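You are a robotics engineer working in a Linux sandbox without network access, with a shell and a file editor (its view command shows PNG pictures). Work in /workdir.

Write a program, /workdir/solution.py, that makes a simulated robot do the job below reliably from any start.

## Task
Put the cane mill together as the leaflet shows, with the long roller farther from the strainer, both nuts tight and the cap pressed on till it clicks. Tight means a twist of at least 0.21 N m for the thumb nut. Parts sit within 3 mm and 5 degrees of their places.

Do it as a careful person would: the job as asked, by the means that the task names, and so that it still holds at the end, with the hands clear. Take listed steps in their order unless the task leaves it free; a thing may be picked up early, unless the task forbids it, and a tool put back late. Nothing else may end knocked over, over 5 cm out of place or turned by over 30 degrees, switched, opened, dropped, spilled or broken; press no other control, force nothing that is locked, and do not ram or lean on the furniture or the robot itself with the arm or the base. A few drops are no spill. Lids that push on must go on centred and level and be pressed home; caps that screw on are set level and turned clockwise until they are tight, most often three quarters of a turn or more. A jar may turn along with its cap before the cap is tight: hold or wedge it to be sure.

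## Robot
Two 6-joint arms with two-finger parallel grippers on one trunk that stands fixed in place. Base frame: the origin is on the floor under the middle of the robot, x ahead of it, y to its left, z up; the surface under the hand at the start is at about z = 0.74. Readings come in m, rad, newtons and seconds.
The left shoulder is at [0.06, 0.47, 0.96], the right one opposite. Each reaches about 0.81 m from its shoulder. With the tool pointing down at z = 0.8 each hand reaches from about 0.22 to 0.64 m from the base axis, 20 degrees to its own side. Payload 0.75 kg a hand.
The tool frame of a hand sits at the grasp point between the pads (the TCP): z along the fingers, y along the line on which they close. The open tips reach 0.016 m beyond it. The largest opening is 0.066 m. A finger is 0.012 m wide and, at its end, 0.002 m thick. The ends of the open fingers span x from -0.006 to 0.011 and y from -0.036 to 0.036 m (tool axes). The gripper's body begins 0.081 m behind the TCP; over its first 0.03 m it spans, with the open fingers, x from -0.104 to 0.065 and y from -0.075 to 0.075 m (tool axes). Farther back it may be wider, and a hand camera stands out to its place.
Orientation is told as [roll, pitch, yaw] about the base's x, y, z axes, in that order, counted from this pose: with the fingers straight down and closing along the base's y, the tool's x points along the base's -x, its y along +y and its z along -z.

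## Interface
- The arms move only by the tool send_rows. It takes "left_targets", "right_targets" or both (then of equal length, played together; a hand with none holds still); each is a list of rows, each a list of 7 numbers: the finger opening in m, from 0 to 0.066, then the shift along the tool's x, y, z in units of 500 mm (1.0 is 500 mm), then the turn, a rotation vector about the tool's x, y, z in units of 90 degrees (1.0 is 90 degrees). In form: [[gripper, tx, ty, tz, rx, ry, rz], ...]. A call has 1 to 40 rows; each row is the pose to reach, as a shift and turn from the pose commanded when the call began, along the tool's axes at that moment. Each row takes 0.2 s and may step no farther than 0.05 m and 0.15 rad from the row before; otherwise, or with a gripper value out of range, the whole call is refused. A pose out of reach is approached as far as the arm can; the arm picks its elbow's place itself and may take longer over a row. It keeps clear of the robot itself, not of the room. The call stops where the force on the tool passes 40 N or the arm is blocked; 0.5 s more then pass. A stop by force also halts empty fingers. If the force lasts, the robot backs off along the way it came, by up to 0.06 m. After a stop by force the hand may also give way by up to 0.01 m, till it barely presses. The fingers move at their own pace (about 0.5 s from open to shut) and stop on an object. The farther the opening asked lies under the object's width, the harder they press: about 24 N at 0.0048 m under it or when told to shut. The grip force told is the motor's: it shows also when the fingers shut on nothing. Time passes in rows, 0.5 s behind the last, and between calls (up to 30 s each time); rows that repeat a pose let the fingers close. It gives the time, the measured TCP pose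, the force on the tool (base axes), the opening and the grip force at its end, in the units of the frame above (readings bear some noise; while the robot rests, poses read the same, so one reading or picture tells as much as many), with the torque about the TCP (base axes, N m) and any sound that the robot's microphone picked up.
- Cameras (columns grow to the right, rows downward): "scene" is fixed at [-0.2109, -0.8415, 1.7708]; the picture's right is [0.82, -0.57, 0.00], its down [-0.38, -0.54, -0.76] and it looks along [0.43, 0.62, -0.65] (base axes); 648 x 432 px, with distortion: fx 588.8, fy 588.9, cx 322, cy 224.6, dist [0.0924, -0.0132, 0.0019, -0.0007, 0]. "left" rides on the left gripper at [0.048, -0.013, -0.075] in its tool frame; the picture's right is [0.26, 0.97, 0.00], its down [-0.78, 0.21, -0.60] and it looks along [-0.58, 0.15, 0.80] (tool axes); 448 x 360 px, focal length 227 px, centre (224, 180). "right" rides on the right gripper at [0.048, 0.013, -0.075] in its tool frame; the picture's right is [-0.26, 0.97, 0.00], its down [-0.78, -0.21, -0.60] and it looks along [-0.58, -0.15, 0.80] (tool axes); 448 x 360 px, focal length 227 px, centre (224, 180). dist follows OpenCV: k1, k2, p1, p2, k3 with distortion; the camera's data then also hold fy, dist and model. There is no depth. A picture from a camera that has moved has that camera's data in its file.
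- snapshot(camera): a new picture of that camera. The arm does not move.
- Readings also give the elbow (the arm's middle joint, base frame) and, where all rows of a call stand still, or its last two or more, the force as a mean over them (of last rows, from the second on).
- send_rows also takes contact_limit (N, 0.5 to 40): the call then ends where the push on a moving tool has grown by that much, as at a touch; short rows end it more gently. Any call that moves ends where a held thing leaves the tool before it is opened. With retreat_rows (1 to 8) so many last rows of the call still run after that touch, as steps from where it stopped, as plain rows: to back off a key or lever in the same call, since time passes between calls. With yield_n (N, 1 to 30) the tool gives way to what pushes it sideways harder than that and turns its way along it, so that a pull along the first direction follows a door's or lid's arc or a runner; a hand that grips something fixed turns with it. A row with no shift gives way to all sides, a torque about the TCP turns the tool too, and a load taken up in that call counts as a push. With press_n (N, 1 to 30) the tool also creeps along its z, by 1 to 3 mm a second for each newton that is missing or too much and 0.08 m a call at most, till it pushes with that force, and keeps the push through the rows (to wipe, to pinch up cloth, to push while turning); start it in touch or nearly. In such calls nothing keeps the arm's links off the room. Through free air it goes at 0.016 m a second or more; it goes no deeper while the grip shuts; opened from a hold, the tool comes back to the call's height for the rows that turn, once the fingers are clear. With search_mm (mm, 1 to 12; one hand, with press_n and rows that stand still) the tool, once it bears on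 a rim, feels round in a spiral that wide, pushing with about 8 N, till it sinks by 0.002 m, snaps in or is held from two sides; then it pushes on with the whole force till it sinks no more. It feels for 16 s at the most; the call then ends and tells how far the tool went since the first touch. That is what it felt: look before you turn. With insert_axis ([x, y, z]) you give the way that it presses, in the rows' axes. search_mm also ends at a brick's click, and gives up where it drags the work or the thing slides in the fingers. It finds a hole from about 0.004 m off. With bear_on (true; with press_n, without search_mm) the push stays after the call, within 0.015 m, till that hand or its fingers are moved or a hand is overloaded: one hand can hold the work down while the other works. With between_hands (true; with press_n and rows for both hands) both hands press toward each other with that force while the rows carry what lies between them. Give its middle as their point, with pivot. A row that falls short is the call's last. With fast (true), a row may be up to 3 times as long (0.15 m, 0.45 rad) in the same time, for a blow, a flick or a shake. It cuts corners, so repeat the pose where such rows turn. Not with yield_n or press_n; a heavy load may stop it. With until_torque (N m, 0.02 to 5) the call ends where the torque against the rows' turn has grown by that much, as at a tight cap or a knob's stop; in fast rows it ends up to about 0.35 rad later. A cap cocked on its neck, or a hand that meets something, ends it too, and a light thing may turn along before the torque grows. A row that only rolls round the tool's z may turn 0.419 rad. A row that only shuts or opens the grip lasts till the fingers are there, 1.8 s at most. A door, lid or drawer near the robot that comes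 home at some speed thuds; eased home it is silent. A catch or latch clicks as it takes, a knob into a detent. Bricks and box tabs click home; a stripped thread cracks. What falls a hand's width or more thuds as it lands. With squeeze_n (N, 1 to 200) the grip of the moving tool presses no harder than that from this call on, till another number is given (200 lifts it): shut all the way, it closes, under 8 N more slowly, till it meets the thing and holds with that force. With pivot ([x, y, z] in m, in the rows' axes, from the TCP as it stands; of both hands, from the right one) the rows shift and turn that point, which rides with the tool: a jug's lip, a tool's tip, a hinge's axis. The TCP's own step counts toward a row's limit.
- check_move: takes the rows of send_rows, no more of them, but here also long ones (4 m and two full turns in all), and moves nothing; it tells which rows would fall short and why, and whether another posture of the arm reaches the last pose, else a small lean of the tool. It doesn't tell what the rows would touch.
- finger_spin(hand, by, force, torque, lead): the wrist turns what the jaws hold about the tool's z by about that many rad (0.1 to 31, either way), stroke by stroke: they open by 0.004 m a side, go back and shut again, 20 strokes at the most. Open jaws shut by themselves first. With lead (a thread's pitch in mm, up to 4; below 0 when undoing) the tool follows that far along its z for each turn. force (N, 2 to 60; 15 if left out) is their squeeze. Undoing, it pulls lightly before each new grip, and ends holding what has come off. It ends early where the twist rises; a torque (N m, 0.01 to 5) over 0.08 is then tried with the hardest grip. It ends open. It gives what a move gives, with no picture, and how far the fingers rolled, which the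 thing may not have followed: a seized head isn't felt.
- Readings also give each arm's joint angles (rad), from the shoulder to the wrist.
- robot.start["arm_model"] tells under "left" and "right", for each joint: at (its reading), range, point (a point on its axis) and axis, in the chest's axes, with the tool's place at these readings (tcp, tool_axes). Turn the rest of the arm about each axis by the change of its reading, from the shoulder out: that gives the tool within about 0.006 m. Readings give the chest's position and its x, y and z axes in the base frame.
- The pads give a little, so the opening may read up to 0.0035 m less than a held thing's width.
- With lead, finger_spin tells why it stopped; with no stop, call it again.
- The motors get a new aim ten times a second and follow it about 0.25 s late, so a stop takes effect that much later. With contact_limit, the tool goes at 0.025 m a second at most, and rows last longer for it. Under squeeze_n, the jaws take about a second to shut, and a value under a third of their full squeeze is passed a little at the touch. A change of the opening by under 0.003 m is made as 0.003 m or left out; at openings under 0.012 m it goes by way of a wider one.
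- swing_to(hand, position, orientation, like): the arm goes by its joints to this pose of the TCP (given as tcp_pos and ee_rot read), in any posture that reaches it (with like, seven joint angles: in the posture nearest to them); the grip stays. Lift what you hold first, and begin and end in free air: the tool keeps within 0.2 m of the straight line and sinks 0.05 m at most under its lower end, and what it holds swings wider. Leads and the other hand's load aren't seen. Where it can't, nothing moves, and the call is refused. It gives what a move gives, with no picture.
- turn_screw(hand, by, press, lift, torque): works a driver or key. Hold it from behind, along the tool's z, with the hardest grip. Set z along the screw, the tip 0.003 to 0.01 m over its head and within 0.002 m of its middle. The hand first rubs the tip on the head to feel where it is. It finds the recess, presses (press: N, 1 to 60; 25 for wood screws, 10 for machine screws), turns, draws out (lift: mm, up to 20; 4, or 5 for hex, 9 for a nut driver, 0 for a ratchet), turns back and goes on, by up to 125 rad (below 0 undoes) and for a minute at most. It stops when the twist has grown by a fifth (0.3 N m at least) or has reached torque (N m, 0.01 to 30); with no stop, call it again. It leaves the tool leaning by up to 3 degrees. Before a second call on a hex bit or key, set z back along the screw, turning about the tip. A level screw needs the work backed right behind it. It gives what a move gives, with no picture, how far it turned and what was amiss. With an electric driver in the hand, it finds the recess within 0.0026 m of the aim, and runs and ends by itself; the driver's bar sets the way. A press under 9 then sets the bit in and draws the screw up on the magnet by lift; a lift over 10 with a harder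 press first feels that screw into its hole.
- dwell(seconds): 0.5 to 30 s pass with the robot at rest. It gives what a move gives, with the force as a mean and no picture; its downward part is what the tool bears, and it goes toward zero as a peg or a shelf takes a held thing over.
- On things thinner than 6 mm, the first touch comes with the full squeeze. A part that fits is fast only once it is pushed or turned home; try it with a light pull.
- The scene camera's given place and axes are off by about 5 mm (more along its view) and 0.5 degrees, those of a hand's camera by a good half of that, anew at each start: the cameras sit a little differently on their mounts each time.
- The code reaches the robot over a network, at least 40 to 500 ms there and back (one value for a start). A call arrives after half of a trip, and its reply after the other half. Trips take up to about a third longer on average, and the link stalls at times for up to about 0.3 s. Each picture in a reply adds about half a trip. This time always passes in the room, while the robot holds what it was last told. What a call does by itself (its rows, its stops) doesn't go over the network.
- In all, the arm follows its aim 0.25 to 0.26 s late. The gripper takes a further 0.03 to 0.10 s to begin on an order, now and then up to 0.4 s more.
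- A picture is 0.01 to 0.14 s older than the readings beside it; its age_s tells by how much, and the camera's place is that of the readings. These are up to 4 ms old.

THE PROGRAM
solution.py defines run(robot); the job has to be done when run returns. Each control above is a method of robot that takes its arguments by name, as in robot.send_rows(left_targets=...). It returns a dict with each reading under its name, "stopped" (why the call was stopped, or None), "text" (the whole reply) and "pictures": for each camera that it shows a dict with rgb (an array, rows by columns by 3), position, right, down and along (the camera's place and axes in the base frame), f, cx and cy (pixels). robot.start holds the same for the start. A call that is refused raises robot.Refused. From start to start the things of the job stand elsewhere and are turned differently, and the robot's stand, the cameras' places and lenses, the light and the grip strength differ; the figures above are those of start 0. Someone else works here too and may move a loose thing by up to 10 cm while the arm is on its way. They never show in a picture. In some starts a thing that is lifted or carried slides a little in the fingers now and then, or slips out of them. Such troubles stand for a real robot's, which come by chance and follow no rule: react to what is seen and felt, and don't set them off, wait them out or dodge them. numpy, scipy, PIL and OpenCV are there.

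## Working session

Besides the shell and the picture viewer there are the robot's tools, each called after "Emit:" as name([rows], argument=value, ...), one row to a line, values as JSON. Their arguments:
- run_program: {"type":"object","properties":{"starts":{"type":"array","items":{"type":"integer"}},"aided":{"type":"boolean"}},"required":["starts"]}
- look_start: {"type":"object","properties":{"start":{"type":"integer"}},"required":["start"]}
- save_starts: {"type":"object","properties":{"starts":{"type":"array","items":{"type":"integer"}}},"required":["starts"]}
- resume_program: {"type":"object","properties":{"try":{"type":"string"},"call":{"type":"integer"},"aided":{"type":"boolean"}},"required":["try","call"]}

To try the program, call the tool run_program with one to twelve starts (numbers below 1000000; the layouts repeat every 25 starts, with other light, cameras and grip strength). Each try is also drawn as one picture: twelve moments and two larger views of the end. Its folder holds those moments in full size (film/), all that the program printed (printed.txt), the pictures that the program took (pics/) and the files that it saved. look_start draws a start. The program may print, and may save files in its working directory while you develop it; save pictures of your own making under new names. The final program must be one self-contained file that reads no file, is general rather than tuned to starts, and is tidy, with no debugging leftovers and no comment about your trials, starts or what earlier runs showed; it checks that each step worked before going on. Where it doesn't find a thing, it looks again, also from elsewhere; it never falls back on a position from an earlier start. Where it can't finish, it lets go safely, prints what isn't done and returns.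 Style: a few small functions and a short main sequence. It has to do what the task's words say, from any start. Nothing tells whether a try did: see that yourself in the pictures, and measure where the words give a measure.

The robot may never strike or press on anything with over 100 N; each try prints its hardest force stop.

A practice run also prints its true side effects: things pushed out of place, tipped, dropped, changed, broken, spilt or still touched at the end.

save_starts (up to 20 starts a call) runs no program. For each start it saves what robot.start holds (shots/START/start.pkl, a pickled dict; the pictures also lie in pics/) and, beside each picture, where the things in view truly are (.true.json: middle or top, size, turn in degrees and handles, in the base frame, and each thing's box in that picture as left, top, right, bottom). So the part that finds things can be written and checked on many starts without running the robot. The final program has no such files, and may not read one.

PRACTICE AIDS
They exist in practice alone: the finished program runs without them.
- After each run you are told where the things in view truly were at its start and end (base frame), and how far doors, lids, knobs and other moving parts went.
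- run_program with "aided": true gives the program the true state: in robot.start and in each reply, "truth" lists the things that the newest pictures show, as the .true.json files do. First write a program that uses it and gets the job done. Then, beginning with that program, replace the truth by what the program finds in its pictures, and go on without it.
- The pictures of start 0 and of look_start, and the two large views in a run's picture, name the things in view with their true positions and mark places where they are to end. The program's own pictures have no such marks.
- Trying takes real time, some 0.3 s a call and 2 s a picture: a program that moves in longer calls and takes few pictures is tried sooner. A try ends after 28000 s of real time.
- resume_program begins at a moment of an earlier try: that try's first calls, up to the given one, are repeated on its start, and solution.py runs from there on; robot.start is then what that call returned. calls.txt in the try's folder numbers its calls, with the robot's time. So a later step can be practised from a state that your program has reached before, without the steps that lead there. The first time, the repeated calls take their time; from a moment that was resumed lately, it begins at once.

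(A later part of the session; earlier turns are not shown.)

Emit:
run_program(starts=[0,1,2,4,5,6,9,11,12,13,21,24], aided=true)

```text
start 0: the program ran to its end; ended at 2426 s after 912 calls; force stops 0; side effects: none; picture: runs/039_start0/film.png
truly, at the start (base frame, m): bronze bush middle [0.279, 0.368, 0.75], turned 166.0 degrees; bronze bush middle [0.26, 0.181, 0.75], turned 149.0 degrees; bronze bush middle [0.309, 0.099, 0.75], turned -133.0 degrees; bronze bush middle [0.314, -0.17, 0.75], turned 37.0 degrees; juice strainer middle [0.602, 0.102, 0.76], turned 83.0 degrees; feed guide middle [0.264, -0.047, 0.78], turned -53.0 degrees; long roller middle [0.364, 0.448, 0.818], turned 58.0 degrees; mill gear middle [0.473, -0.22, 0.751], turned 153.0 degrees; short roller middle [0.476, 0.466, 0.804], turned -76.0 degrees; mill gear middle [0.312, -0.312, 0.751], turned -151.0 degrees; mill bridge middle [0.447, 0.295, 0.745], turned -90.0 degrees; mill crank middle [0.483, -0.418, 0.769], turned -38.0 degrees; thumb nut middle [0.35, 0.249, 0.748], turned -100.0 degrees; thumb nut middle [0.598, -0.006, 0.748], turned -81.0 degrees; shaft cap middle [0.482, -0.304, 0.748], turned 124.0 degrees; cane mill base middle [0.452, 0.0, 0.82], turned -90.0 degrees
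truly, at the end (base frame, m): bronze bush middle [0.47, 0.027, 0.885], turned 7.0 degrees; bronze bush middle [0.469, -0.027, 0.885], turned -71.0 degrees; feed guide middle [0.421, 0.0, 0.824], turned -89.0 degrees; long roller middle [0.47, 0.027, 0.868], turned 120.0 degrees; mill gear middle [0.473, -0.22, 0.751], turned 153.0 degrees; short roller middle [0.469, -0.027, 0.854], turned -1.0 degrees; mill gear middle [0.312, -0.312, 0.751], turned -151.0 degrees; mill bridge middle [0.469, 0.0, 0.881], turned -90.0 degrees; mill crank middle [0.483, -0.418, 0.769], turned -38.0 degrees; thumb nut middle [0.47, 0.092, 0.895], turned -48.0 degrees; shaft cap middle [0.482, -0.304, 0.748], turned 124.0 degrees; roller holder middle [0.53, 0.275, 0.752], turned -90.0 degrees
bush: the bush does not go home
bush: a pose is out of reach
bush: the bush does not go home
bush: the bush does not go home
nut: no nut is within reach
nut: no nut is within reach
nut: no nut is within reach
nut: no nut is within reach
nut: no nut is within reach
FAILED 10 nut
calls 912 real s 3120 cpu 123

start 1: the program ran to its end; ended at 1560 s after 568 calls; force stops 0; side effects: none; picture: runs/039_start1/film.png
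truly, at the start (base frame, m): bronze bush middle [0.405, -0.154, 0.75], turned -21.0 degrees; bronze bush middle [0.348, 0.16, 0.75], turned -15.0 degrees; bronze bush middle [0.349, -0.108, 0.75], turned -161.0 degrees; bronze bush middle [0.349, -0.165, 0.75], turned -8.0 degrees; juice strainer middle [0.337, -0.023, 0.76], turned -158.0 degrees; feed guide middle [0.355, 0.055, 0.78], turned 176.0 degrees; long roller middle [0.412, 0.306, 0.818], turned -33.0 degrees; mill gear middle [0.662, -0.142, 0.751], turned 153.0 degrees; short roller middle [0.634, 0.138, 0.804], turned -169.0 degrees; mill gear middle [0.659, -0.27, 0.751], turned 125.0 degrees; mill bridge middle [0.421, 0.437, 0.745], turned 162.0 degrees; mill crank middle [0.331, -0.307, 0.769], turned -68.0 degrees; thumb nut middle [0.408, 0.224, 0.748], turned 14.0 degrees; thumb nut middle [0.581, -0.351, 0.748], turned -102.0 degrees; shaft cap middle [0.525, -0.296, 0.748], turned 61.0 degrees; cane mill base middle [0.502, 0.0, 0.82], turned -90.0 degrees
truly, at the end (base frame, m): bronze bush middle [0.52, 0.027, 0.885], turned -142.0 degrees; bronze bush middle [0.52, -0.027, 0.885], turned -128.0 degrees; juice strainer middle [0.474, -0.072, 0.792], turned 173.0 degrees; feed guide middle [0.471, 0.0, 0.824], turned -91.0 degrees; long roller middle [0.52, 0.027, 0.868], turned 64.0 degrees; mill gear middle [0.662, -0.142, 0.751], turned 153.0 degrees; short roller middle [0.52, -0.027, 0.854], turned -115.0 degrees; mill gear middle [0.659, -0.27, 0.751], turned 125.0 degrees; mill bridge middle [0.52, 0.0, 0.881], turned 90.0 degrees; mill crank middle [0.331, -0.307, 0.769], turned -68.0 degrees; thumb nut middle [0.408, 0.224, 0.748], turned 14.0 degrees; thumb nut middle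 [0.581, -0.351, 0.748], turned -102.0 degrees; shaft cap middle [0.525, -0.296, 0.748], turned 61.0 degrees
bush: the bush is not where it was
guide: the mill is not where it was
FAILED 9 nut
calls 568 real s 1764 cpu 160

start 2: the program ran to its end; ended at 1627 s after 578 calls; force stops 2, the hardest at 40 N; side effects: none; picture: runs/039_start2/film.png
truly, at the start (base frame, m): bronze bush middle [0.348, -0.088, 0.75], turned -27.0 degrees; bronze bush middle [0.443, 0.436, 0.75], turned -141.0 degrees; bronze bush middle [0.342, -0.367, 0.75], turned -78.0 degrees; bronze bush middle [0.289, -0.174, 0.75], turned 141.0 degrees; juice strainer middle [0.464, -0.304, 0.76], turned 133.0 degrees; feed guide middle [0.379, 0.049, 0.78], turned -107.0 degrees; long roller middle [0.48, 0.278, 0.818], turned -22.0 degrees; mill gear middle [0.665, -0.224, 0.751], turned -86.0 degrees; short roller middle [0.637, -0.048, 0.804], turned 104.0 degrees; mill gear middle [0.582, -0.244, 0.751], turned -179.0 degrees; mill bridge middle [0.434, 0.277, 0.745], turned 94.0 degrees; mill crank middle [0.533, -0.46, 0.769], turned -22.0 degrees; thumb nut middle [0.354, 0.155, 0.748], turned 42.0 degrees; thumb nut middle [0.35, -0.248, 0.748], turned 105.0 degrees; shaft cap middle [0.532, -0.175, 0.748], turned 171.0 degrees; cane mill base middle [0.502, 0.0, 0.82], turned -90.0 degrees
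truly, at the end (base frame, m): bronze bush middle [0.52, 0.027, 0.886], turned -78.0 degrees; bronze bush middle [0.52, -0.028, 0.895], turned 123.0 degrees; juice strainer middle [0.474, -0.072, 0.792], turned -101.0 degrees; feed guide middle [0.471, -0.001, 0.824], turned -90.0 degrees; long roller middle [0.52, 0.027, 0.868], turned -137.0 degrees; mill gear middle [0.665, -0.224, 0.751], turned -86.0 degrees; short roller middle [0.52, -0.028, 0.854], turned -128.0 degrees; mill gear middle [0.582, -0.244, 0.751], turned -179.0 degrees; mill bridge middle [0.52, -0.001, 0.881], turned 90.0 degrees; mill crank middle [0.533, -0.46, 0.769], turned -22.0 degrees; thumb nut middle [0.35, -0.248, 0.748], turned 105.0 degrees; shaft cap middle [0.532, -0.175, 0.748], turned 171.0 degrees; cane mill base middle [0.502, 0.0, 0.82], turned -90.0 degrees; roller holder middle [0.58, 0.275, 0.752], turned -90.0 degrees; leaflet middle [0.828, -0.151, 0.873], turned -87.0 degrees
bridge: the bridge is not where it was
bush: stopped in row 6 (right hand): the force on the tool passed its limit at 40 N (the readings are from after the stop) (hand on the other arm); the commanded pose is now the measured one
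bush: stopped in row 23 (right hand): the arm was blocked (hand on the other arm); the commanded pose is now the measured one
bush: stopped in row 3 (right hand): the arm was blocked (hand on the other arm); the commanded pose is now the measured one
bush: stopped in row 3 (right hand): the force on the tool passed its limit at 40 N (the readings are from after the stop) (hand on the other arm); the commanded pose is now the measured one
bush: stopped in row 5 (right hand): the arm was blocked (hand on the other arm); the commanded pose is now the measured one
FAILED 8 bush
calls 578 real s 2169 cpu 89

start 4: the program ran to its end; ended at 1251 s after 507 calls; force stops 0; side effects: none; picture: runs/039_start4/film.png
truly, at the start (base frame, m): bronze bush middle [0.317, 0.341, 0.75], turned 76.0 degrees; bronze bush middle [0.253, 0.279, 0.75], turned -90.0 degrees; bronze bush middle [0.562, -0.16, 0.75], turned -128.0 degrees; bronze bush middle [0.42, -0.213, 0.75], turned -6.0 degrees; juice strainer middle [0.307, -0.262, 0.76], turned 177.0 degrees; feed guide middle [0.304, 0.128, 0.78], turned -166.0 degrees; long roller middle [0.324, 0.274, 0.818], turned 180.0 degrees; mill gear middle [0.628, -0.01, 0.751], turned 165.0 degrees; short roller middle [0.362, 0.43, 0.804], turned -6.0 degrees; mill gear middle [0.523, -0.439, 0.751], turned -78.0 degrees; mill bridge middle [0.394, 0.258, 0.745], turned -93.0 degrees; mill crank middle [0.499, -0.284, 0.769], turned 84.0 degrees; thumb nut middle [0.263, 0.023, 0.748], turned 54.0 degrees; thumb nut middle [0.655, -0.246, 0.748], turned 3.0 degrees; shaft cap middle [0.4, -0.264, 0.748], turned 20.0 degrees; cane mill base middle [0.452, 0.0, 0.82], turned -90.0 degrees
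truly, at the end (base frame, m): bronze bush middle [0.317, 0.341, 0.75], turned 76.0 degrees; bronze bush middle [0.253, 0.279, 0.75], turned -90.0 degrees; bronze bush middle [0.47, -0.028, 0.797], turned 121.0 degrees; bronze bush middle [0.47, 0.027, 0.797], turned 86.0 degrees; juice strainer middle [0.307, -0.262, 0.76], turned 177.0 degrees; feed guide middle [0.304, 0.128, 0.78], turned -166.0 degrees; long roller middle [0.324, 0.274, 0.818], turned 180.0 degrees; mill gear middle [0.567, -0.258, 0.751], turned -150.0 degrees; short roller middle [0.362, 0.43, 0.804], turned -6.0 degrees; mill gear middle [0.523, -0.439, 0.751], turned -78.0 degrees; mill bridge middle [0.394, 0.258, 0.745], turned -93.0 degrees; mill crank middle [0.499, -0.284, 0.769], turned 84.0 degrees; thumb nut middle [0.655, -0.246, 0.748], turned 3.0 degrees; shaft cap middle [0.4, -0.264, 0.748], turned 20.0 degrees; roller holder middle [0.53, 0.275, 0.752], turned -90.0 degrees
bush: the bush does not go home
bush: the bush does not go home
bush: the bush does not go home
bush: the bush does not go home
bush: the bush does not go home
FAILED 1 bush
calls 507 real s 1329 cpu 55

start 5: the program ran to its end; ended at 1570 s after 695 calls; force stops 0; side effects: none; picture: runs/039_start5/film.png
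truly, at the start (base frame, m): bronze bush middle [0.34, 0.107, 0.75], turned 4.0 degrees; bronze bush middle [0.216, 0.072, 0.75], turned -9.0 degrees; bronze bush middle [0.538, -0.034, 0.75], turned -114.0 degrees; bronze bush middle [0.316, -0.298, 0.75], turned -29.0 degrees; juice strainer middle [0.287, -0.382, 0.76], turned -39.0 degrees; feed guide middle [0.266, -0.033, 0.78], turned 71.0 degrees; long roller middle [0.287, 0.209, 0.818], turned 89.0 degrees; mill gear middle [0.503, -0.477, 0.751], turned -84.0 degrees; short roller middle [0.493, 0.216, 0.764], turned -108.0 degrees; mill gear middle [0.557, -0.213, 0.751], turned -97.0 degrees; mill bridge middle [0.403, 0.202, 0.745], turned -92.0 degrees; mill crank middle [0.498, -0.367, 0.769], turned 21.0 degrees; thumb nut middle [0.332, 0.334, 0.748], turned -75.0 degrees; thumb nut middle [0.305, -0.453, 0.748], turned 142.0 degrees; shaft cap middle [0.236, -0.206, 0.748], turned 159.0 degrees; cane mill base middle [0.402, -0.1, 0.82], turned -90.0 degrees
truly, at the end (base frame, m): bronze bush middle [0.34, 0.107, 0.75], turned 4.0 degrees; bronze bush middle [0.421, -0.127, 0.797], turned 68.0 degrees; bronze bush middle [0.538, -0.034, 0.75], turned -114.0 degrees; bronze bush middle [0.42, -0.073, 0.797], turned -61.0 degrees; juice strainer middle [0.287, -0.382, 0.76], turned -39.0 degrees; feed guide middle [0.266, -0.033, 0.78], turned 71.0 degrees; long roller middle [0.287, 0.209, 0.818], turned 89.0 degrees; mill gear middle [0.503, -0.477, 0.751], turned -84.0 degrees; short roller middle [0.493, 0.216, 0.764], turned -108.0 degrees; mill gear middle [0.557, -0.213, 0.751], turned -97.0 degrees; mill bridge middle [0.403, 0.202, 0.745], turned -92.0 degrees; mill crank middle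 [0.498, -0.367, 0.769], turned 21.0 degrees; thumb nut middle [0.332, 0.334, 0.748], turned -75.0 degrees; thumb nut middle [0.305, -0.453, 0.748], turned 142.0 degrees; shaft cap middle [0.236, -0.206, 0.748], turned 159.0 degrees
bush: the bush does not go home
bush: the bush does not go home
bush: the bush does not go home
bush: the bush does not go home
bush: the bush does not go home
bush: the bush does not go home
bush: the bush does not go home
bush: the bush does not go home
FAILED 1 bush
calls 695 real s 1645 cpu 58

start 6: the program ran to its end; ended at 1027 s after 415 calls; force stops 0; side effects: none; picture: runs/039_start6/film.png
truly, at the start (base frame, m): bronze bush middle [0.288, 0.362, 0.75], turned -58.0 degrees; bronze bush middle [0.305, 0.135, 0.75], turned -12.0 degrees; bronze bush middle [0.315, -0.167, 0.75], turned -12.0 degrees; bronze bush middle [0.363, -0.34, 0.75], turned -178.0 degrees; juice strainer middle [0.375, -0.161, 0.76], turned 98.0 degrees; feed guide middle [0.286, 0.017, 0.78], turned -120.0 degrees; long roller middle [0.307, 0.265, 0.818], turned 86.0 degrees; mill gear middle [0.491, -0.328, 0.751], turned -159.0 degrees; short roller middle [0.379, 0.266, 0.804], turned -88.0 degrees; mill gear middle [0.53, -0.193, 0.751], turned 51.0 degrees; mill bridge middle [0.447, 0.247, 0.745], turned -93.0 degrees; mill crank middle [0.617, -0.01, 0.769], turned -106.0 degrees; thumb nut middle [0.646, 0.227, 0.748], turned -1.0 degrees; thumb nut middle [0.386, -0.277, 0.748], turned -133.0 degrees; shaft cap middle [0.263, -0.149, 0.748], turned 111.0 degrees; cane mill base middle [0.452, 0.0, 0.82], turned -90.0 degrees
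truly, at the end (base frame, m): bronze bush middle [0.288, 0.362, 0.75], turned -58.0 degrees; bronze bush middle [0.471, -0.027, 0.797], turned 151.0 degrees; bronze bush middle [0.315, -0.167, 0.75], turned -12.0 degrees; bronze bush middle [0.47, 0.027, 0.797], turned -50.0 degrees; juice strainer middle [0.375, -0.161, 0.76], turned 98.0 degrees; feed guide middle [0.286, 0.017, 0.78], turned -120.0 degrees; long roller middle [0.307, 0.265, 0.818], turned 86.0 degrees; mill gear middle [0.491, -0.328, 0.751], turned -159.0 degrees; short roller middle [0.379, 0.266, 0.804], turned -88.0 degrees; mill gear middle [0.53, -0.193, 0.751], turned 51.0 degrees; mill bridge middle [0.447, 0.247, 0.745], turned -93.0 degrees; mill crank middle [0.617, -0.01, 0.769], turned -106.0 degrees; thumb nut middle [0.646, 0.227, 0.748], turned -1.0 degrees; thumb nut middle [0.386, -0.277, 0.748], turned -133.0 degrees; roller holder middle [0.53, 0.275, 0.752], turned -90.0 degrees
bush: a pose is out of reach
bush: a pose is out of reach
bush: a pose is out of reach
bush: the bush does not go home
bush: the bush does not go home
FAILED 1 bush
calls 415 real s 1068 cpu 45

start 9: the program ran to its end; ended at 1608 s after 751 calls; force stops 1, the hardest at 40 N; side effects: none; picture: runs/039_start9/film.png
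truly, at the start (base frame, m): bronze bush middle [0.251, 0.287, 0.75], turned -157.0 degrees; bronze bush middle [0.363, 0.253, 0.75], turned 88.0 degrees; bronze bush middle [0.283, -0.088, 0.75], turned -92.0 degrees; bronze bush middle [0.299, 0.016, 0.75], turned 135.0 degrees; juice strainer middle [0.311, -0.319, 0.76], turned -23.0 degrees; feed guide middle [0.313, 0.148, 0.78], turned -61.0 degrees; long roller middle [0.628, 0.144, 0.818], turned 67.0 degrees; mill gear middle [0.555, -0.16, 0.751], turned -50.0 degrees; short roller middle [0.312, 0.479, 0.804], turned -101.0 degrees; mill gear middle [0.601, -0.285, 0.751], turned -81.0 degrees; mill bridge middle [0.453, 0.323, 0.745], turned -91.0 degrees; mill crank middle [0.361, -0.162, 0.769], turned 155.0 degrees; thumb nut middle [0.385, 0.365, 0.748], turned -106.0 degrees; thumb nut middle [0.512, -0.306, 0.748], turned -163.0 degrees; shaft cap middle [0.403, -0.261, 0.748], turned 91.0 degrees; roller holder middle [0.53, 0.325, 0.752], turned -90.0 degrees
truly, at the end (base frame, m): bronze bush middle [0.314, 0.268, 0.75], turned -155.0 degrees; bronze bush middle [0.363, 0.253, 0.75], turned 88.0 degrees; bronze bush middle [0.47, 0.023, 0.797], turned -75.0 degrees; bronze bush middle [0.47, 0.077, 0.797], turned 130.0 degrees; juice strainer middle [0.311, -0.319, 0.76], turned -23.0 degrees; feed guide middle [0.313, 0.148, 0.78], turned -61.0 degrees; long roller middle [0.628, 0.144, 0.818], turned 67.0 degrees; mill gear middle [0.555, -0.16, 0.751], turned -50.0 degrees; short roller middle [0.312, 0.479, 0.804], turned -101.0 degrees; mill gear middle [0.601, -0.285, 0.751], turned -81.0 degrees; mill bridge middle [0.453, 0.323, 0.745], turned -91.0 degrees; mill crank middle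 [0.361, -0.162, 0.769], turned 155.0 degrees; thumb nut middle [0.385, 0.365, 0.748], turned -106.0 degrees; thumb nut middle [0.512, -0.306, 0.748], turned -163.0 degrees; shaft cap middle [0.403, -0.261, 0.748], turned 91.0 degrees; roller holder middle [0.53, 0.325, 0.752], turned -90.0 degrees
bush: the bush does not go home
bush: the bush does not go home
bush: the bush does not go home
bush: the bush does not go home
bush: the bush is not where it was
bush: the bush does not go home
bush: the bush does not go home
bush: the bush does not go home
bush: the bush does not go home
FAILED 1 bush
calls 751 real s 1599 cpu 56

start 11: the program ran to its end; ended at 833 s after 299 calls; force stops 0; side effects: none; picture: runs/039_start11/film.png
truly, at the start (base frame, m): bronze bush middle [0.315, 0.272, 0.75], turned 30.0 degrees; bronze bush middle [0.387, 0.196, 0.75], turned -56.0 degrees; bronze bush middle [0.342, 0.113, 0.75], turned -145.0 degrees; bronze bush middle [0.364, -0.328, 0.75], turned 94.0 degrees; juice strainer middle [0.497, 0.104, 0.76], turned 175.0 degrees; feed guide middle [0.34, -0.121, 0.78], turned 106.0 degrees; long roller middle [0.546, 0.042, 0.787], turned 166.0 degrees; mill gear middle [0.647, -0.217, 0.751], turned 63.0 degrees; short roller middle [0.664, -0.038, 0.804], turned -11.0 degrees; mill gear middle [0.492, -0.346, 0.751], turned -4.0 degrees; mill bridge middle [0.492, 0.311, 0.745], turned -85.0 degrees; mill crank middle [0.444, -0.433, 0.769], turned -175.0 degrees; thumb nut middle [0.415, 0.31, 0.748], turned 85.0 degrees; thumb nut middle [0.342, -0.449, 0.748], turned 98.0 degrees; shaft cap middle [0.299, -0.354, 0.748], turned 110.0 degrees; cane mill base middle [0.502, -0.1, 0.82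], turned -90.0 degrees
truly, at the end (base frame, m): bronze bush middle [0.315, 0.272, 0.75], turned 30.0 degrees; bronze bush middle [0.387, 0.196, 0.75], turned -56.0 degrees; bronze bush middle [0.545, -0.135, 0.801], turned -168.0 degrees; bronze bush middle [0.52, -0.074, 0.799], turned 93.0 degrees; juice strainer middle [0.497, 0.104, 0.76], turned 175.0 degrees; feed guide middle [0.34, -0.121, 0.78], turned 106.0 degrees; long roller middle [0.547, 0.042, 0.787], turned 164.0 degrees; mill gear middle [0.647, -0.217, 0.751], turned 63.0 degrees; short roller middle [0.664, -0.038, 0.804], turned -11.0 degrees; mill gear middle [0.492, -0.346, 0.751], turned -4.0 degrees; mill bridge middle [0.492, 0.311, 0.745], turned -85.0 degrees; mill crank middle [0.444, -0.433, 0.769], turned -175.0 degrees; thumb nut middle [0.415, 0.31, 0.748], turned 85.0 degrees; thumb nut middle [0.342, -0.449, 0.748], turned 98.0 degrees; shaft cap middle [0.299, -0.354, 0.748], turned 110.0 degrees
bush: the bush is not where it was
bush: the bush is not in its seat
bush: the bush is not in its seat
bush: the bush is not where it was
bush: stopped in row 5 (right hand): the held thing left the tool; the commanded pose is now the measured one
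bush: the bush is not where it was
FAILED 1 bush
calls 299 real s 881 cpu 58

start 12: the program ran to its end; ended at 1009 s after 450 calls; force stops 0; side effects: none; picture: runs/039_start12/film.png
truly, at the start (base frame, m): bronze bush middle [0.282, 0.433, 0.75], turned -29.0 degrees; bronze bush middle [0.278, 0.107, 0.75], turned -126.0 degrees; bronze bush middle [0.289, 0.301, 0.75], turned 165.0 degrees; bronze bush middle [0.283, -0.185, 0.75], turned -18.0 degrees; juice strainer middle [0.247, 0.006, 0.76], turned -114.0 degrees; feed guide middle [0.636, 0.052, 0.78], turned -47.0 degrees; long roller middle [0.672, 0.144, 0.818], turned 131.0 degrees; mill gear middle [0.38, -0.173, 0.751], turned -106.0 degrees; short roller middle [0.356, 0.21, 0.775], turned 92.0 degrees; mill gear middle [0.271, -0.308, 0.751], turned -30.0 degrees; mill bridge middle [0.365, 0.275, 0.745], turned -90.0 degrees; mill crank middle [0.526, -0.091, 0.769], turned 88.0 degrees; thumb nut middle [0.284, 0.363, 0.748], turned -42.0 degrees; thumb nut middle [0.394, -0.291, 0.748], turned -3.0 degrees; shaft cap middle [0.235, -0.077, 0.748], turned 155.0 degrees; roller holder middle [0.488, 0.279, 0.752], turned -92.0 degrees
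truly, at the end (base frame, m): bronze bush middle [0.282, 0.433, 0.75], turned -29.0 degrees; bronze bush middle [0.42, 0.027, 0.797], turned -138.0 degrees; bronze bush middle [0.289, 0.301, 0.75], turned 165.0 degrees; bronze bush middle [0.283, -0.185, 0.75], turned -18.0 degrees; juice strainer middle [0.247, 0.006, 0.76], turned -114.0 degrees; feed guide middle [0.636, 0.052, 0.78], turned -47.0 degrees; long roller middle [0.672, 0.144, 0.818], turned 131.0 degrees; mill gear middle [0.38, -0.173, 0.751], turned -106.0 degrees; mill gear middle [0.271, -0.308, 0.751], turned -30.0 degrees; mill bridge middle [0.365, 0.275, 0.745], turned -90.0 degrees; mill crank middle [0.526, -0.091, 0.769], turned 88.0 degrees; thumb nut middle [0.284, 0.363, 0.748], turned -42.0 degrees; thumb nut middle [0.394, -0.291, 0.748], turned -3.0 degrees; shaft cap middle [0.235, -0.077, 0.748], turned 155.0 degrees; roller holder middle [0.488, 0.279, 0.752], turned -92.0 degrees
bush: the bush does not go home
bush: the bush does not go home
bush: the bush does not go home
bush: the bush does not go home
bush: the bush does not go home
FAILED 0 bush
calls 450 real s 1083 cpu 50

start 13: the program ran to its end; ended at 1034 s after 441 calls; force stops 2, the hardest at 111 N; side effects: none; picture: runs/039_start13/film.png
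truly, at the start (base frame, m): bronze bush middle [0.237, 0.194, 0.75], turned 46.0 degrees; bronze bush middle [0.589, 0.075, 0.75], turned 92.0 degrees; bronze bush middle [0.41, 0.105, 0.75], turned -16.0 degrees; bronze bush middle [0.469, -0.537, 0.75], turned 16.0 degrees; juice strainer middle [0.355, -0.396, 0.76], turned 123.0 degrees; feed guide middle [0.611, -0.006, 0.78], turned -150.0 degrees; long roller middle [0.318, 0.289, 0.818], turned 62.0 degrees; mill gear middle [0.567, -0.246, 0.751], turned -64.0 degrees; short roller middle [0.454, 0.29, 0.804], turned 71.0 degrees; mill gear middle [0.376, -0.256, 0.751], turned -17.0 degrees; mill bridge middle [0.419, 0.254, 0.745], turned -82.0 degrees; mill crank middle [0.49, -0.419, 0.769], turned 27.0 degrees; thumb nut middle [0.316, 0.377, 0.748], turned -7.0 degrees; thumb nut middle [0.29, -0.412, 0.748], turned 115.0 degrees; shaft cap middle [0.325, -0.012, 0.748], turned -6.0 degrees; cane mill base middle [0.452, -0.05, 0.82], turned -90.0 degrees
truly, at the end (base frame, m): bronze bush middle [0.237, 0.194, 0.75], turned 46.0 degrees; bronze bush middle [0.589, 0.075, 0.75], turned 92.0 degrees; bronze bush middle [0.41, 0.105, 0.75], turned -16.0 degrees; bronze bush middle [0.47, -0.023, 0.797], turned 89.0 degrees; juice strainer middle [0.355, -0.396, 0.76], turned 123.0 degrees; feed guide middle [0.611, -0.006, 0.78], turned -150.0 degrees; long roller middle [0.318, 0.289, 0.818], turned 62.0 degrees; mill gear middle [0.567, -0.246, 0.751], turned -64.0 degrees; mill gear middle [0.376, -0.256, 0.751], turned -17.0 degrees; mill bridge middle [0.419, 0.254, 0.745], turned -82.0 degrees; mill crank middle [0.49, -0.419, 0.769], turned 27.0 degrees; thumb nut middle [0.29, -0.412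, 0.748], turned 115.0 degrees; shaft cap middle [0.325, -0.012, 0.748], turned -6.0 degrees
bush: the bush does not go home
bush: the bush does not go home
bush: the bush does not go home
bush: the bush does not go home
bush: the bush does not go home
FAILED 0 bush
calls 441 real s 1107 cpu 43

start 21: the program ran to its end; ended at 3402 s after 1243 calls; force stops 0; side effects: none; picture: runs/039_start21/film.png
truly, at the start (base frame, m): bronze bush middle [0.482, 0.169, 0.75], turned 113.0 degrees; bronze bush middle [0.319, 0.222, 0.75], turned 69.0 degrees; bronze bush middle [0.33, -0.452, 0.75], turned -26.0 degrees; bronze bush middle [0.322, -0.119, 0.75], turned 73.0 degrees; juice strainer middle [0.364, -0.013, 0.76], turned 124.0 degrees; feed guide middle [0.367, 0.143, 0.78], turned 66.0 degrees; long roller middle [0.511, 0.283, 0.764], turned -109.0 degrees; mill gear middle [0.444, -0.348, 0.751], turned 6.0 degrees; short roller middle [0.399, 0.251, 0.804], turned 104.0 degrees; mill gear middle [0.345, -0.35, 0.751], turned -53.0 degrees; mill bridge middle [0.57, 0.403, 0.745], turned -130.0 degrees; mill crank middle [0.592, -0.246, 0.769], turned -171.0 degrees; thumb nut middle [0.391, 0.351, 0.748], turned 163.0 degrees; thumb nut middle [0.517, -0.339, 0.748], turned 169.0 degrees; shaft cap middle [0.453, -0.242, 0.748], turned 62.0 degrees; cane mill base middle [0.502, -0.05, 0.82], turned -90.0 degrees
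truly, at the end (base frame, m): bronze bush middle [0.52, -0.077, 0.885], turned 145.0 degrees; bronze bush middle [0.52, -0.023, 0.886], turned -166.0 degrees; juice strainer middle [0.473, -0.121, 0.792], turned 108.0 degrees; feed guide middle [0.47, -0.05, 0.824], turned -90.0 degrees; long roller middle [0.52, -0.023, 0.868], turned 32.0 degrees; mill gear middle [0.444, -0.348, 0.751], turned 6.0 degrees; short roller middle [0.52, -0.077, 0.854], turned 28.0 degrees; mill gear middle [0.345, -0.35, 0.751], turned -53.0 degrees; mill bridge middle [0.52, -0.05, 0.881], turned -90.0 degrees; mill crank middle [0.592, -0.246, 0.769], turned -171.0 degrees; thumb nut middle [0.52, 0.042, 0.895], turned 124.0 degrees; thumb nut middle [0.548, -0.359, 0.754], turned 60.0 degrees; shaft cap middle [0.453, -0.242, 0.748], turned 62.0 degrees
bush: the bush does not go home
bush: the bush does not go home
long roller: the long roller cannot be set in as it is held
bridge: stopped in row 7 (right hand): the arm was blocked; the commanded pose is now the measured one
nut: the fingers missed the nut
nut: the nut is not where it was
nut: the nut is not where it was
nut: the nut is not where it was
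nut: the nut is not where it was
nut: the nut is not where it was
FAILED 10 nut
calls 1243 real s 3809 cpu 188

start 24: the program ran to its end; ended at 1355 s after 467 calls; force stops 0; side effects: cm drive on the floor; picture: runs/039_start24/film.png
truly, at the start (base frame, m): bronze bush middle [0.469, 0.152, 0.75], turned 174.0 degrees; bronze bush middle [0.439, 0.244, 0.75], turned 104.0 degrees; bronze bush middle [0.467, -0.397, 0.75], turned -139.0 degrees; bronze bush middle [0.338, -0.34, 0.75], turned 21.0 degrees; juice strainer middle [0.647, -0.1, 0.76], turned 149.0 degrees; feed guide middle [0.45, 0.366, 0.78], turned -89.0 degrees; long roller middle [0.546, 0.103, 0.783], turned -77.0 degrees; mill gear middle [0.578, -0.363, 0.751], turned 10.0 degrees; short roller middle [0.317, 0.271, 0.804], turned 56.0 degrees; mill gear middle [0.342, -0.438, 0.751], turned -159.0 degrees; mill bridge middle [0.682, 0.119, 0.745], turned -108.0 degrees; mill crank middle [0.486, -0.274, 0.769], turned 115.0 degrees; thumb nut middle [0.367, -0.01, 0.748], turned 110.0 degrees; thumb nut middle [0.342, -0.128, 0.748], turned -35.0 degrees; shaft cap middle [0.673, -0.386, 0.748], turned -159.0 degrees; cane mill base middle [0.502, -0.05, 0.82], turned -90.0 degrees
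truly, at the end (base frame, m): bronze bush middle [0.439, 0.244, 0.75], turned 104.0 degrees; bronze bush middle [0.521, -0.023, 0.797], turned 23.0 degrees; juice strainer middle [0.473, -0.122, 0.792], turned 60.0 degrees; feed guide middle [0.45, 0.366, 0.78], turned -89.0 degrees; mill gear middle [0.578, -0.363, 0.751], turned 10.0 degrees; short roller middle [0.52, -0.077, 0.854], turned -65.0 degrees; mill gear middle [0.342, -0.438, 0.751], turned -159.0 degrees; mill bridge middle [0.682, 0.119, 0.745], turned -108.0 degrees; mill crank middle [0.486, -0.274, 0.769], turned 115.0 degrees; thumb nut middle [0.367, -0.01, 0.748], turned 110.0 degrees; thumb nut middle [0.342, -0.128, 0.748], turned -35.0 degrees; shaft cap middle [0.673, -0.386, 0.748], turned -159.0 degrees; roller holder middle [0.544, 0.277, 0.752], turned -87.0 degrees
long roller: the long roller cannot be set in as it is held
long roller: the long roller is not where it was
long roller: the long roller is not where it was
long roller: the long roller is nowhere to be seen
long roller: the long roller is not where it was
FAILED 4 long roller
calls 467 real s 1361 cpu 158
```

```bash
cd /workdir; sort -k2 -n /tmp/mem.txt | head -1
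for s in 4 5 6 9 12 13; do echo "-- $s"; grep -A1 " placed" runs/039_start$s/dbg.txt | grep -v "^--" | paste - - | sed 's/  */ /g' | cut -c1-130 | head -7; done
```

```text
23:24:55 716 12.38
-- 4
124 placed [-0.6 -0.9 6.9 7.5 -6. 18.5] f 0.75 0.75	124 TRUTH [0.47, 0.026, 0.803] 86.0 1 [0.793, 0.813]
133 placed [-0.6 -0.6 1.5 17.1 2.1 -7. ] f 0.78 0.76	133 TRUTH [0.47, 0.027, 0.797] 86.0 0 [0.787, 0.806]
163 placed [ 0.7 0. 10.4 -7.7 17.2 5.6] f 0.74 0.77	163 TRUTH [0.471, -0.026, 0.802] 118.0 2 [0.792, 0.813]
172 placed [ 0.1 -0.7 8. 6.7 -3.3 23.7] f 0.77 0.81	172 TRUTH [0.47, -0.027, 0.798] 120.0 5 [0.786, 0.809]
181 placed [ 0.3 -0.8 6.5 15.2 3.2 -11.3] f 0.75 0.79	181 TRUTH [0.47, -0.028, 0.797] 120.0 3 [0.787, 0.808]
190 placed [ 0.7 -0.7 5.2 13.6 5.3 -7.9] f 0.75 0.79	190 TRUTH [0.47, -0.028, 0.797] 121.0 0 [0.787, 0.806]
199 placed [ 0.8 -0.7 6. 22. 14.8 -21.7] f 0.74 0.77	199 TRUTH [0.47, -0.028, 0.797] 121.0 0 [0.787, 0.806]
-- 5
120 placed [ 0.7 -0.1 10.9 -6.6 22.1 -16.3] f 0.72 0.69	120 TRUTH [0.42, -0.073, 0.804] -68.0 1 [0.794, 0.814]
129 placed [ 0.2 -0.4 5.8 15.6 4.8 -9.2] f 0.72 0.73	129 TRUTH [0.42, -0.073, 0.798] -66.0 4 [0.787, 0.808]
138 placed [ 0.8 -0.2 4.7 5.1 21.4 -14.4] f 0.68 0.78	138 TRUTH [0.421, -0.073, 0.797] -65.0 0 [0.787, 0.806]
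147 placed [ 0.9 -0.2 5.2 2.6 22.7 3.5] f 0.68 0.78	147 TRUTH [0.421, -0.073, 0.797] -65.0 0 [0.787, 0.806]
156 placed [ 0.8 -0.2 4. -3. 21.3 14.1] f 0.70 0.77	156 TRUTH [0.421, -0.073, 0.797] -64.0 0 [0.787, 0.806]
165 placed [ 0.9 -0. 4.6 -6. 21.3 0.3] f 0.70 0.76	165 TRUTH [0.421, -0.073, 0.797] -64.0 0 [0.787, 0.806]
174 placed [ 1. 0. 5.1 -3. 21.2 -11.6] f 0.68 0.77	174 TRUTH [0.421, -0.073, 0.797] -64.0 0 [0.787, 0.806]
-- 6
106 placed [ -1. -0.5 8.6 50.8 -44.6 17.5] f 0.77 0.71	106 TRUTH [0.47, 0.027, 0.804] -51.0 5 [0.792, 0.815]
115 placed [-0.5 -0.2 1.4 6.4 -1.2 12.9] f 0.73 0.74	115 TRUTH [0.47, 0.027, 0.797] -50.0 0 [0.787, 0.806]
144 placed [ 0.9 0.3 9.7 -1.9 41.4 -7.9] f 0.76 0.76	144 TRUTH [0.471, -0.027, 0.802] 150.0 3 [0.792, 0.813]
153 placed [ 1. -0.1 4.3 0.6 19.7 -0. ] f 0.73 0.82	153 TRUTH [0.471, -0.027, 0.797] 150.0 1 [0.787, 0.807]
177 placed [ 0.9 -0.3 2.8 9.3 23.8 0.3] f 0.75 0.75	177 TRUTH [0.471, -0.027, 0.797] 150.0 1 [0.787, 0.806]
186 placed [ 0.9 -0.1 3.5 5.5 35.8 0.7] f 0.73 0.80	186 TRUTH [0.471, -0.027, 0.797] 150.0 0 [0.787, 0.806]
195 placed [ 1.1 -0.2 4.1 7.7 29.5 1.8] f 0.76 0.79	195 TRUTH [0.471, -0.027, 0.797] 150.0 0 [0.787, 0.806]
-- 9
107 placed [ -0.2 1.6 13.1 -39.4 -5.6 -4.8] f 0.74 0.85	107 TRUTH [0.47, 0.078, 0.805] 129.0 1 [0.795, 0.815]
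116 placed [ 0.1 0.5 6.9 -7.4 4.1 8.9] f 0.74 0.82	116 TRUTH [0.47, 0.077, 0.798] 129.0 5 [0.787, 0.809]
125 placed [ -0.3 0.7 5.7 -16.2 -13.6 -16.7] f 0.76 0.85	125 TRUTH [0.47, 0.077, 0.797] 130.0 2 [0.787, 0.807]
134 placed [ -0.3 0.8 5.8 -19.4 -8.2 26.6] f 0.74 0.83	134 TRUTH [0.47, 0.077, 0.797] 130.0 1 [0.787, 0.807]
143 placed [ -0.3 1. 6. -19.7 -3.2 5.2] f 0.75 0.84	143 TRUTH [0.47, 0.077, 0.797] 130.0 0 [0.787, 0.806]
152 placed [ 0.1 0.8 4.1 -20.8 -0.8 -15.3] f 0.71 0.86	152 TRUTH [0.47, 0.077, 0.797] 130.0 0 [0.787, 0.806]
161 placed [ -0.1 0.6 3.5 -16.2 2.8 -6.5] f 0.68 0.85	161 TRUTH [0.47, 0.077, 0.797] 130.0 0 [0.787, 0.806]
-- 12
103 placed [ 0.2 0.2 13. 3.3 16.7 -2.4] f 0.71 0.74	103 TRUTH [0.42, 0.028, 0.805] -138.0 1 [0.795, 0.815]
112 placed [ -0.1 -0.1 5.3 10.4 -15.9 -2.5] f 0.70 0.88	112 TRUTH [0.42, 0.027, 0.799] -138.0 7 [0.786, 0.811]
121 placed [ 0.4 0. 5.7 6.2 0.5 -10.2] f 0.71 0.84	121 TRUTH [0.42, 0.027, 0.798] -138.0 5 [0.787, 0.809]
130 placed [ 0.6 0.2 5.3 1.6 12.5 -2.3] f 0.72 0.78	130 TRUTH [0.42, 0.027, 0.797] -138.0 1 [0.787, 0.807]
139 placed [ 0.4 0.3 4.3 2.6 21.3 -7.3] f 0.72 0.84	139 TRUTH [0.42, 0.027, 0.797] -138.0 0 [0.787, 0.806]
148 placed [ 0.3 0.3 3.7 0.8 12.8 15. ] f 0.71 0.77	148 TRUTH [0.42, 0.027, 0.797] -138.0 0 [0.787, 0.806]
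157 placed [ 0.8 0.4 4.1 -0.7 13.2 17.6] f 0.68 0.85	157 TRUTH [0.42, 0.027, 0.797] -138.0 0 [0.787, 0.806]
-- 13
105 placed [ 1.1 -0.3 12.4 8. 18.5 -4.9] f 0.70 0.76	105 TRUTH [0.471, -0.023, 0.805] 81.0 1 [0.795, 0.815]
114 placed [ 0.7 0.6 7. -20.4 20.3 -21.1] f 0.71 0.82	114 TRUTH [0.47, -0.022, 0.799] 88.0 6 [0.787, 0.81]
123 placed [ 1. 0.1 5.6 -1.2 27.1 -12.5] f 0.69 0.79	123 TRUTH [0.47, -0.023, 0.797] 88.0 0 [0.787, 0.806]
132 placed [ 0.7 -0. 4.4 5. 27.6 10. ] f 0.69 0.77	132 TRUTH [0.47, -0.023, 0.797] 88.0 0 [0.787, 0.806]
141 placed [ 0.5 0.1 3.5 2.7 23.8 -3.5] f 0.65 0.76	141 TRUTH [0.47, -0.023, 0.797] 88.0 0 [0.787, 0.806]
150 placed [ 0.7 -0.1 4.7 5.6 22.4 -11.5] f 0.67 0.80	150 TRUTH [0.47, -0.023, 0.797] 88.0 0 [0.787, 0.806]
159 placed [ 0.6 0. 4.8 4.3 26.6 3.7] f 0.70 0.75	159 TRUTH [0.47, -0.023, 0.797] 88.0 0 [0.787, 0.806]
```

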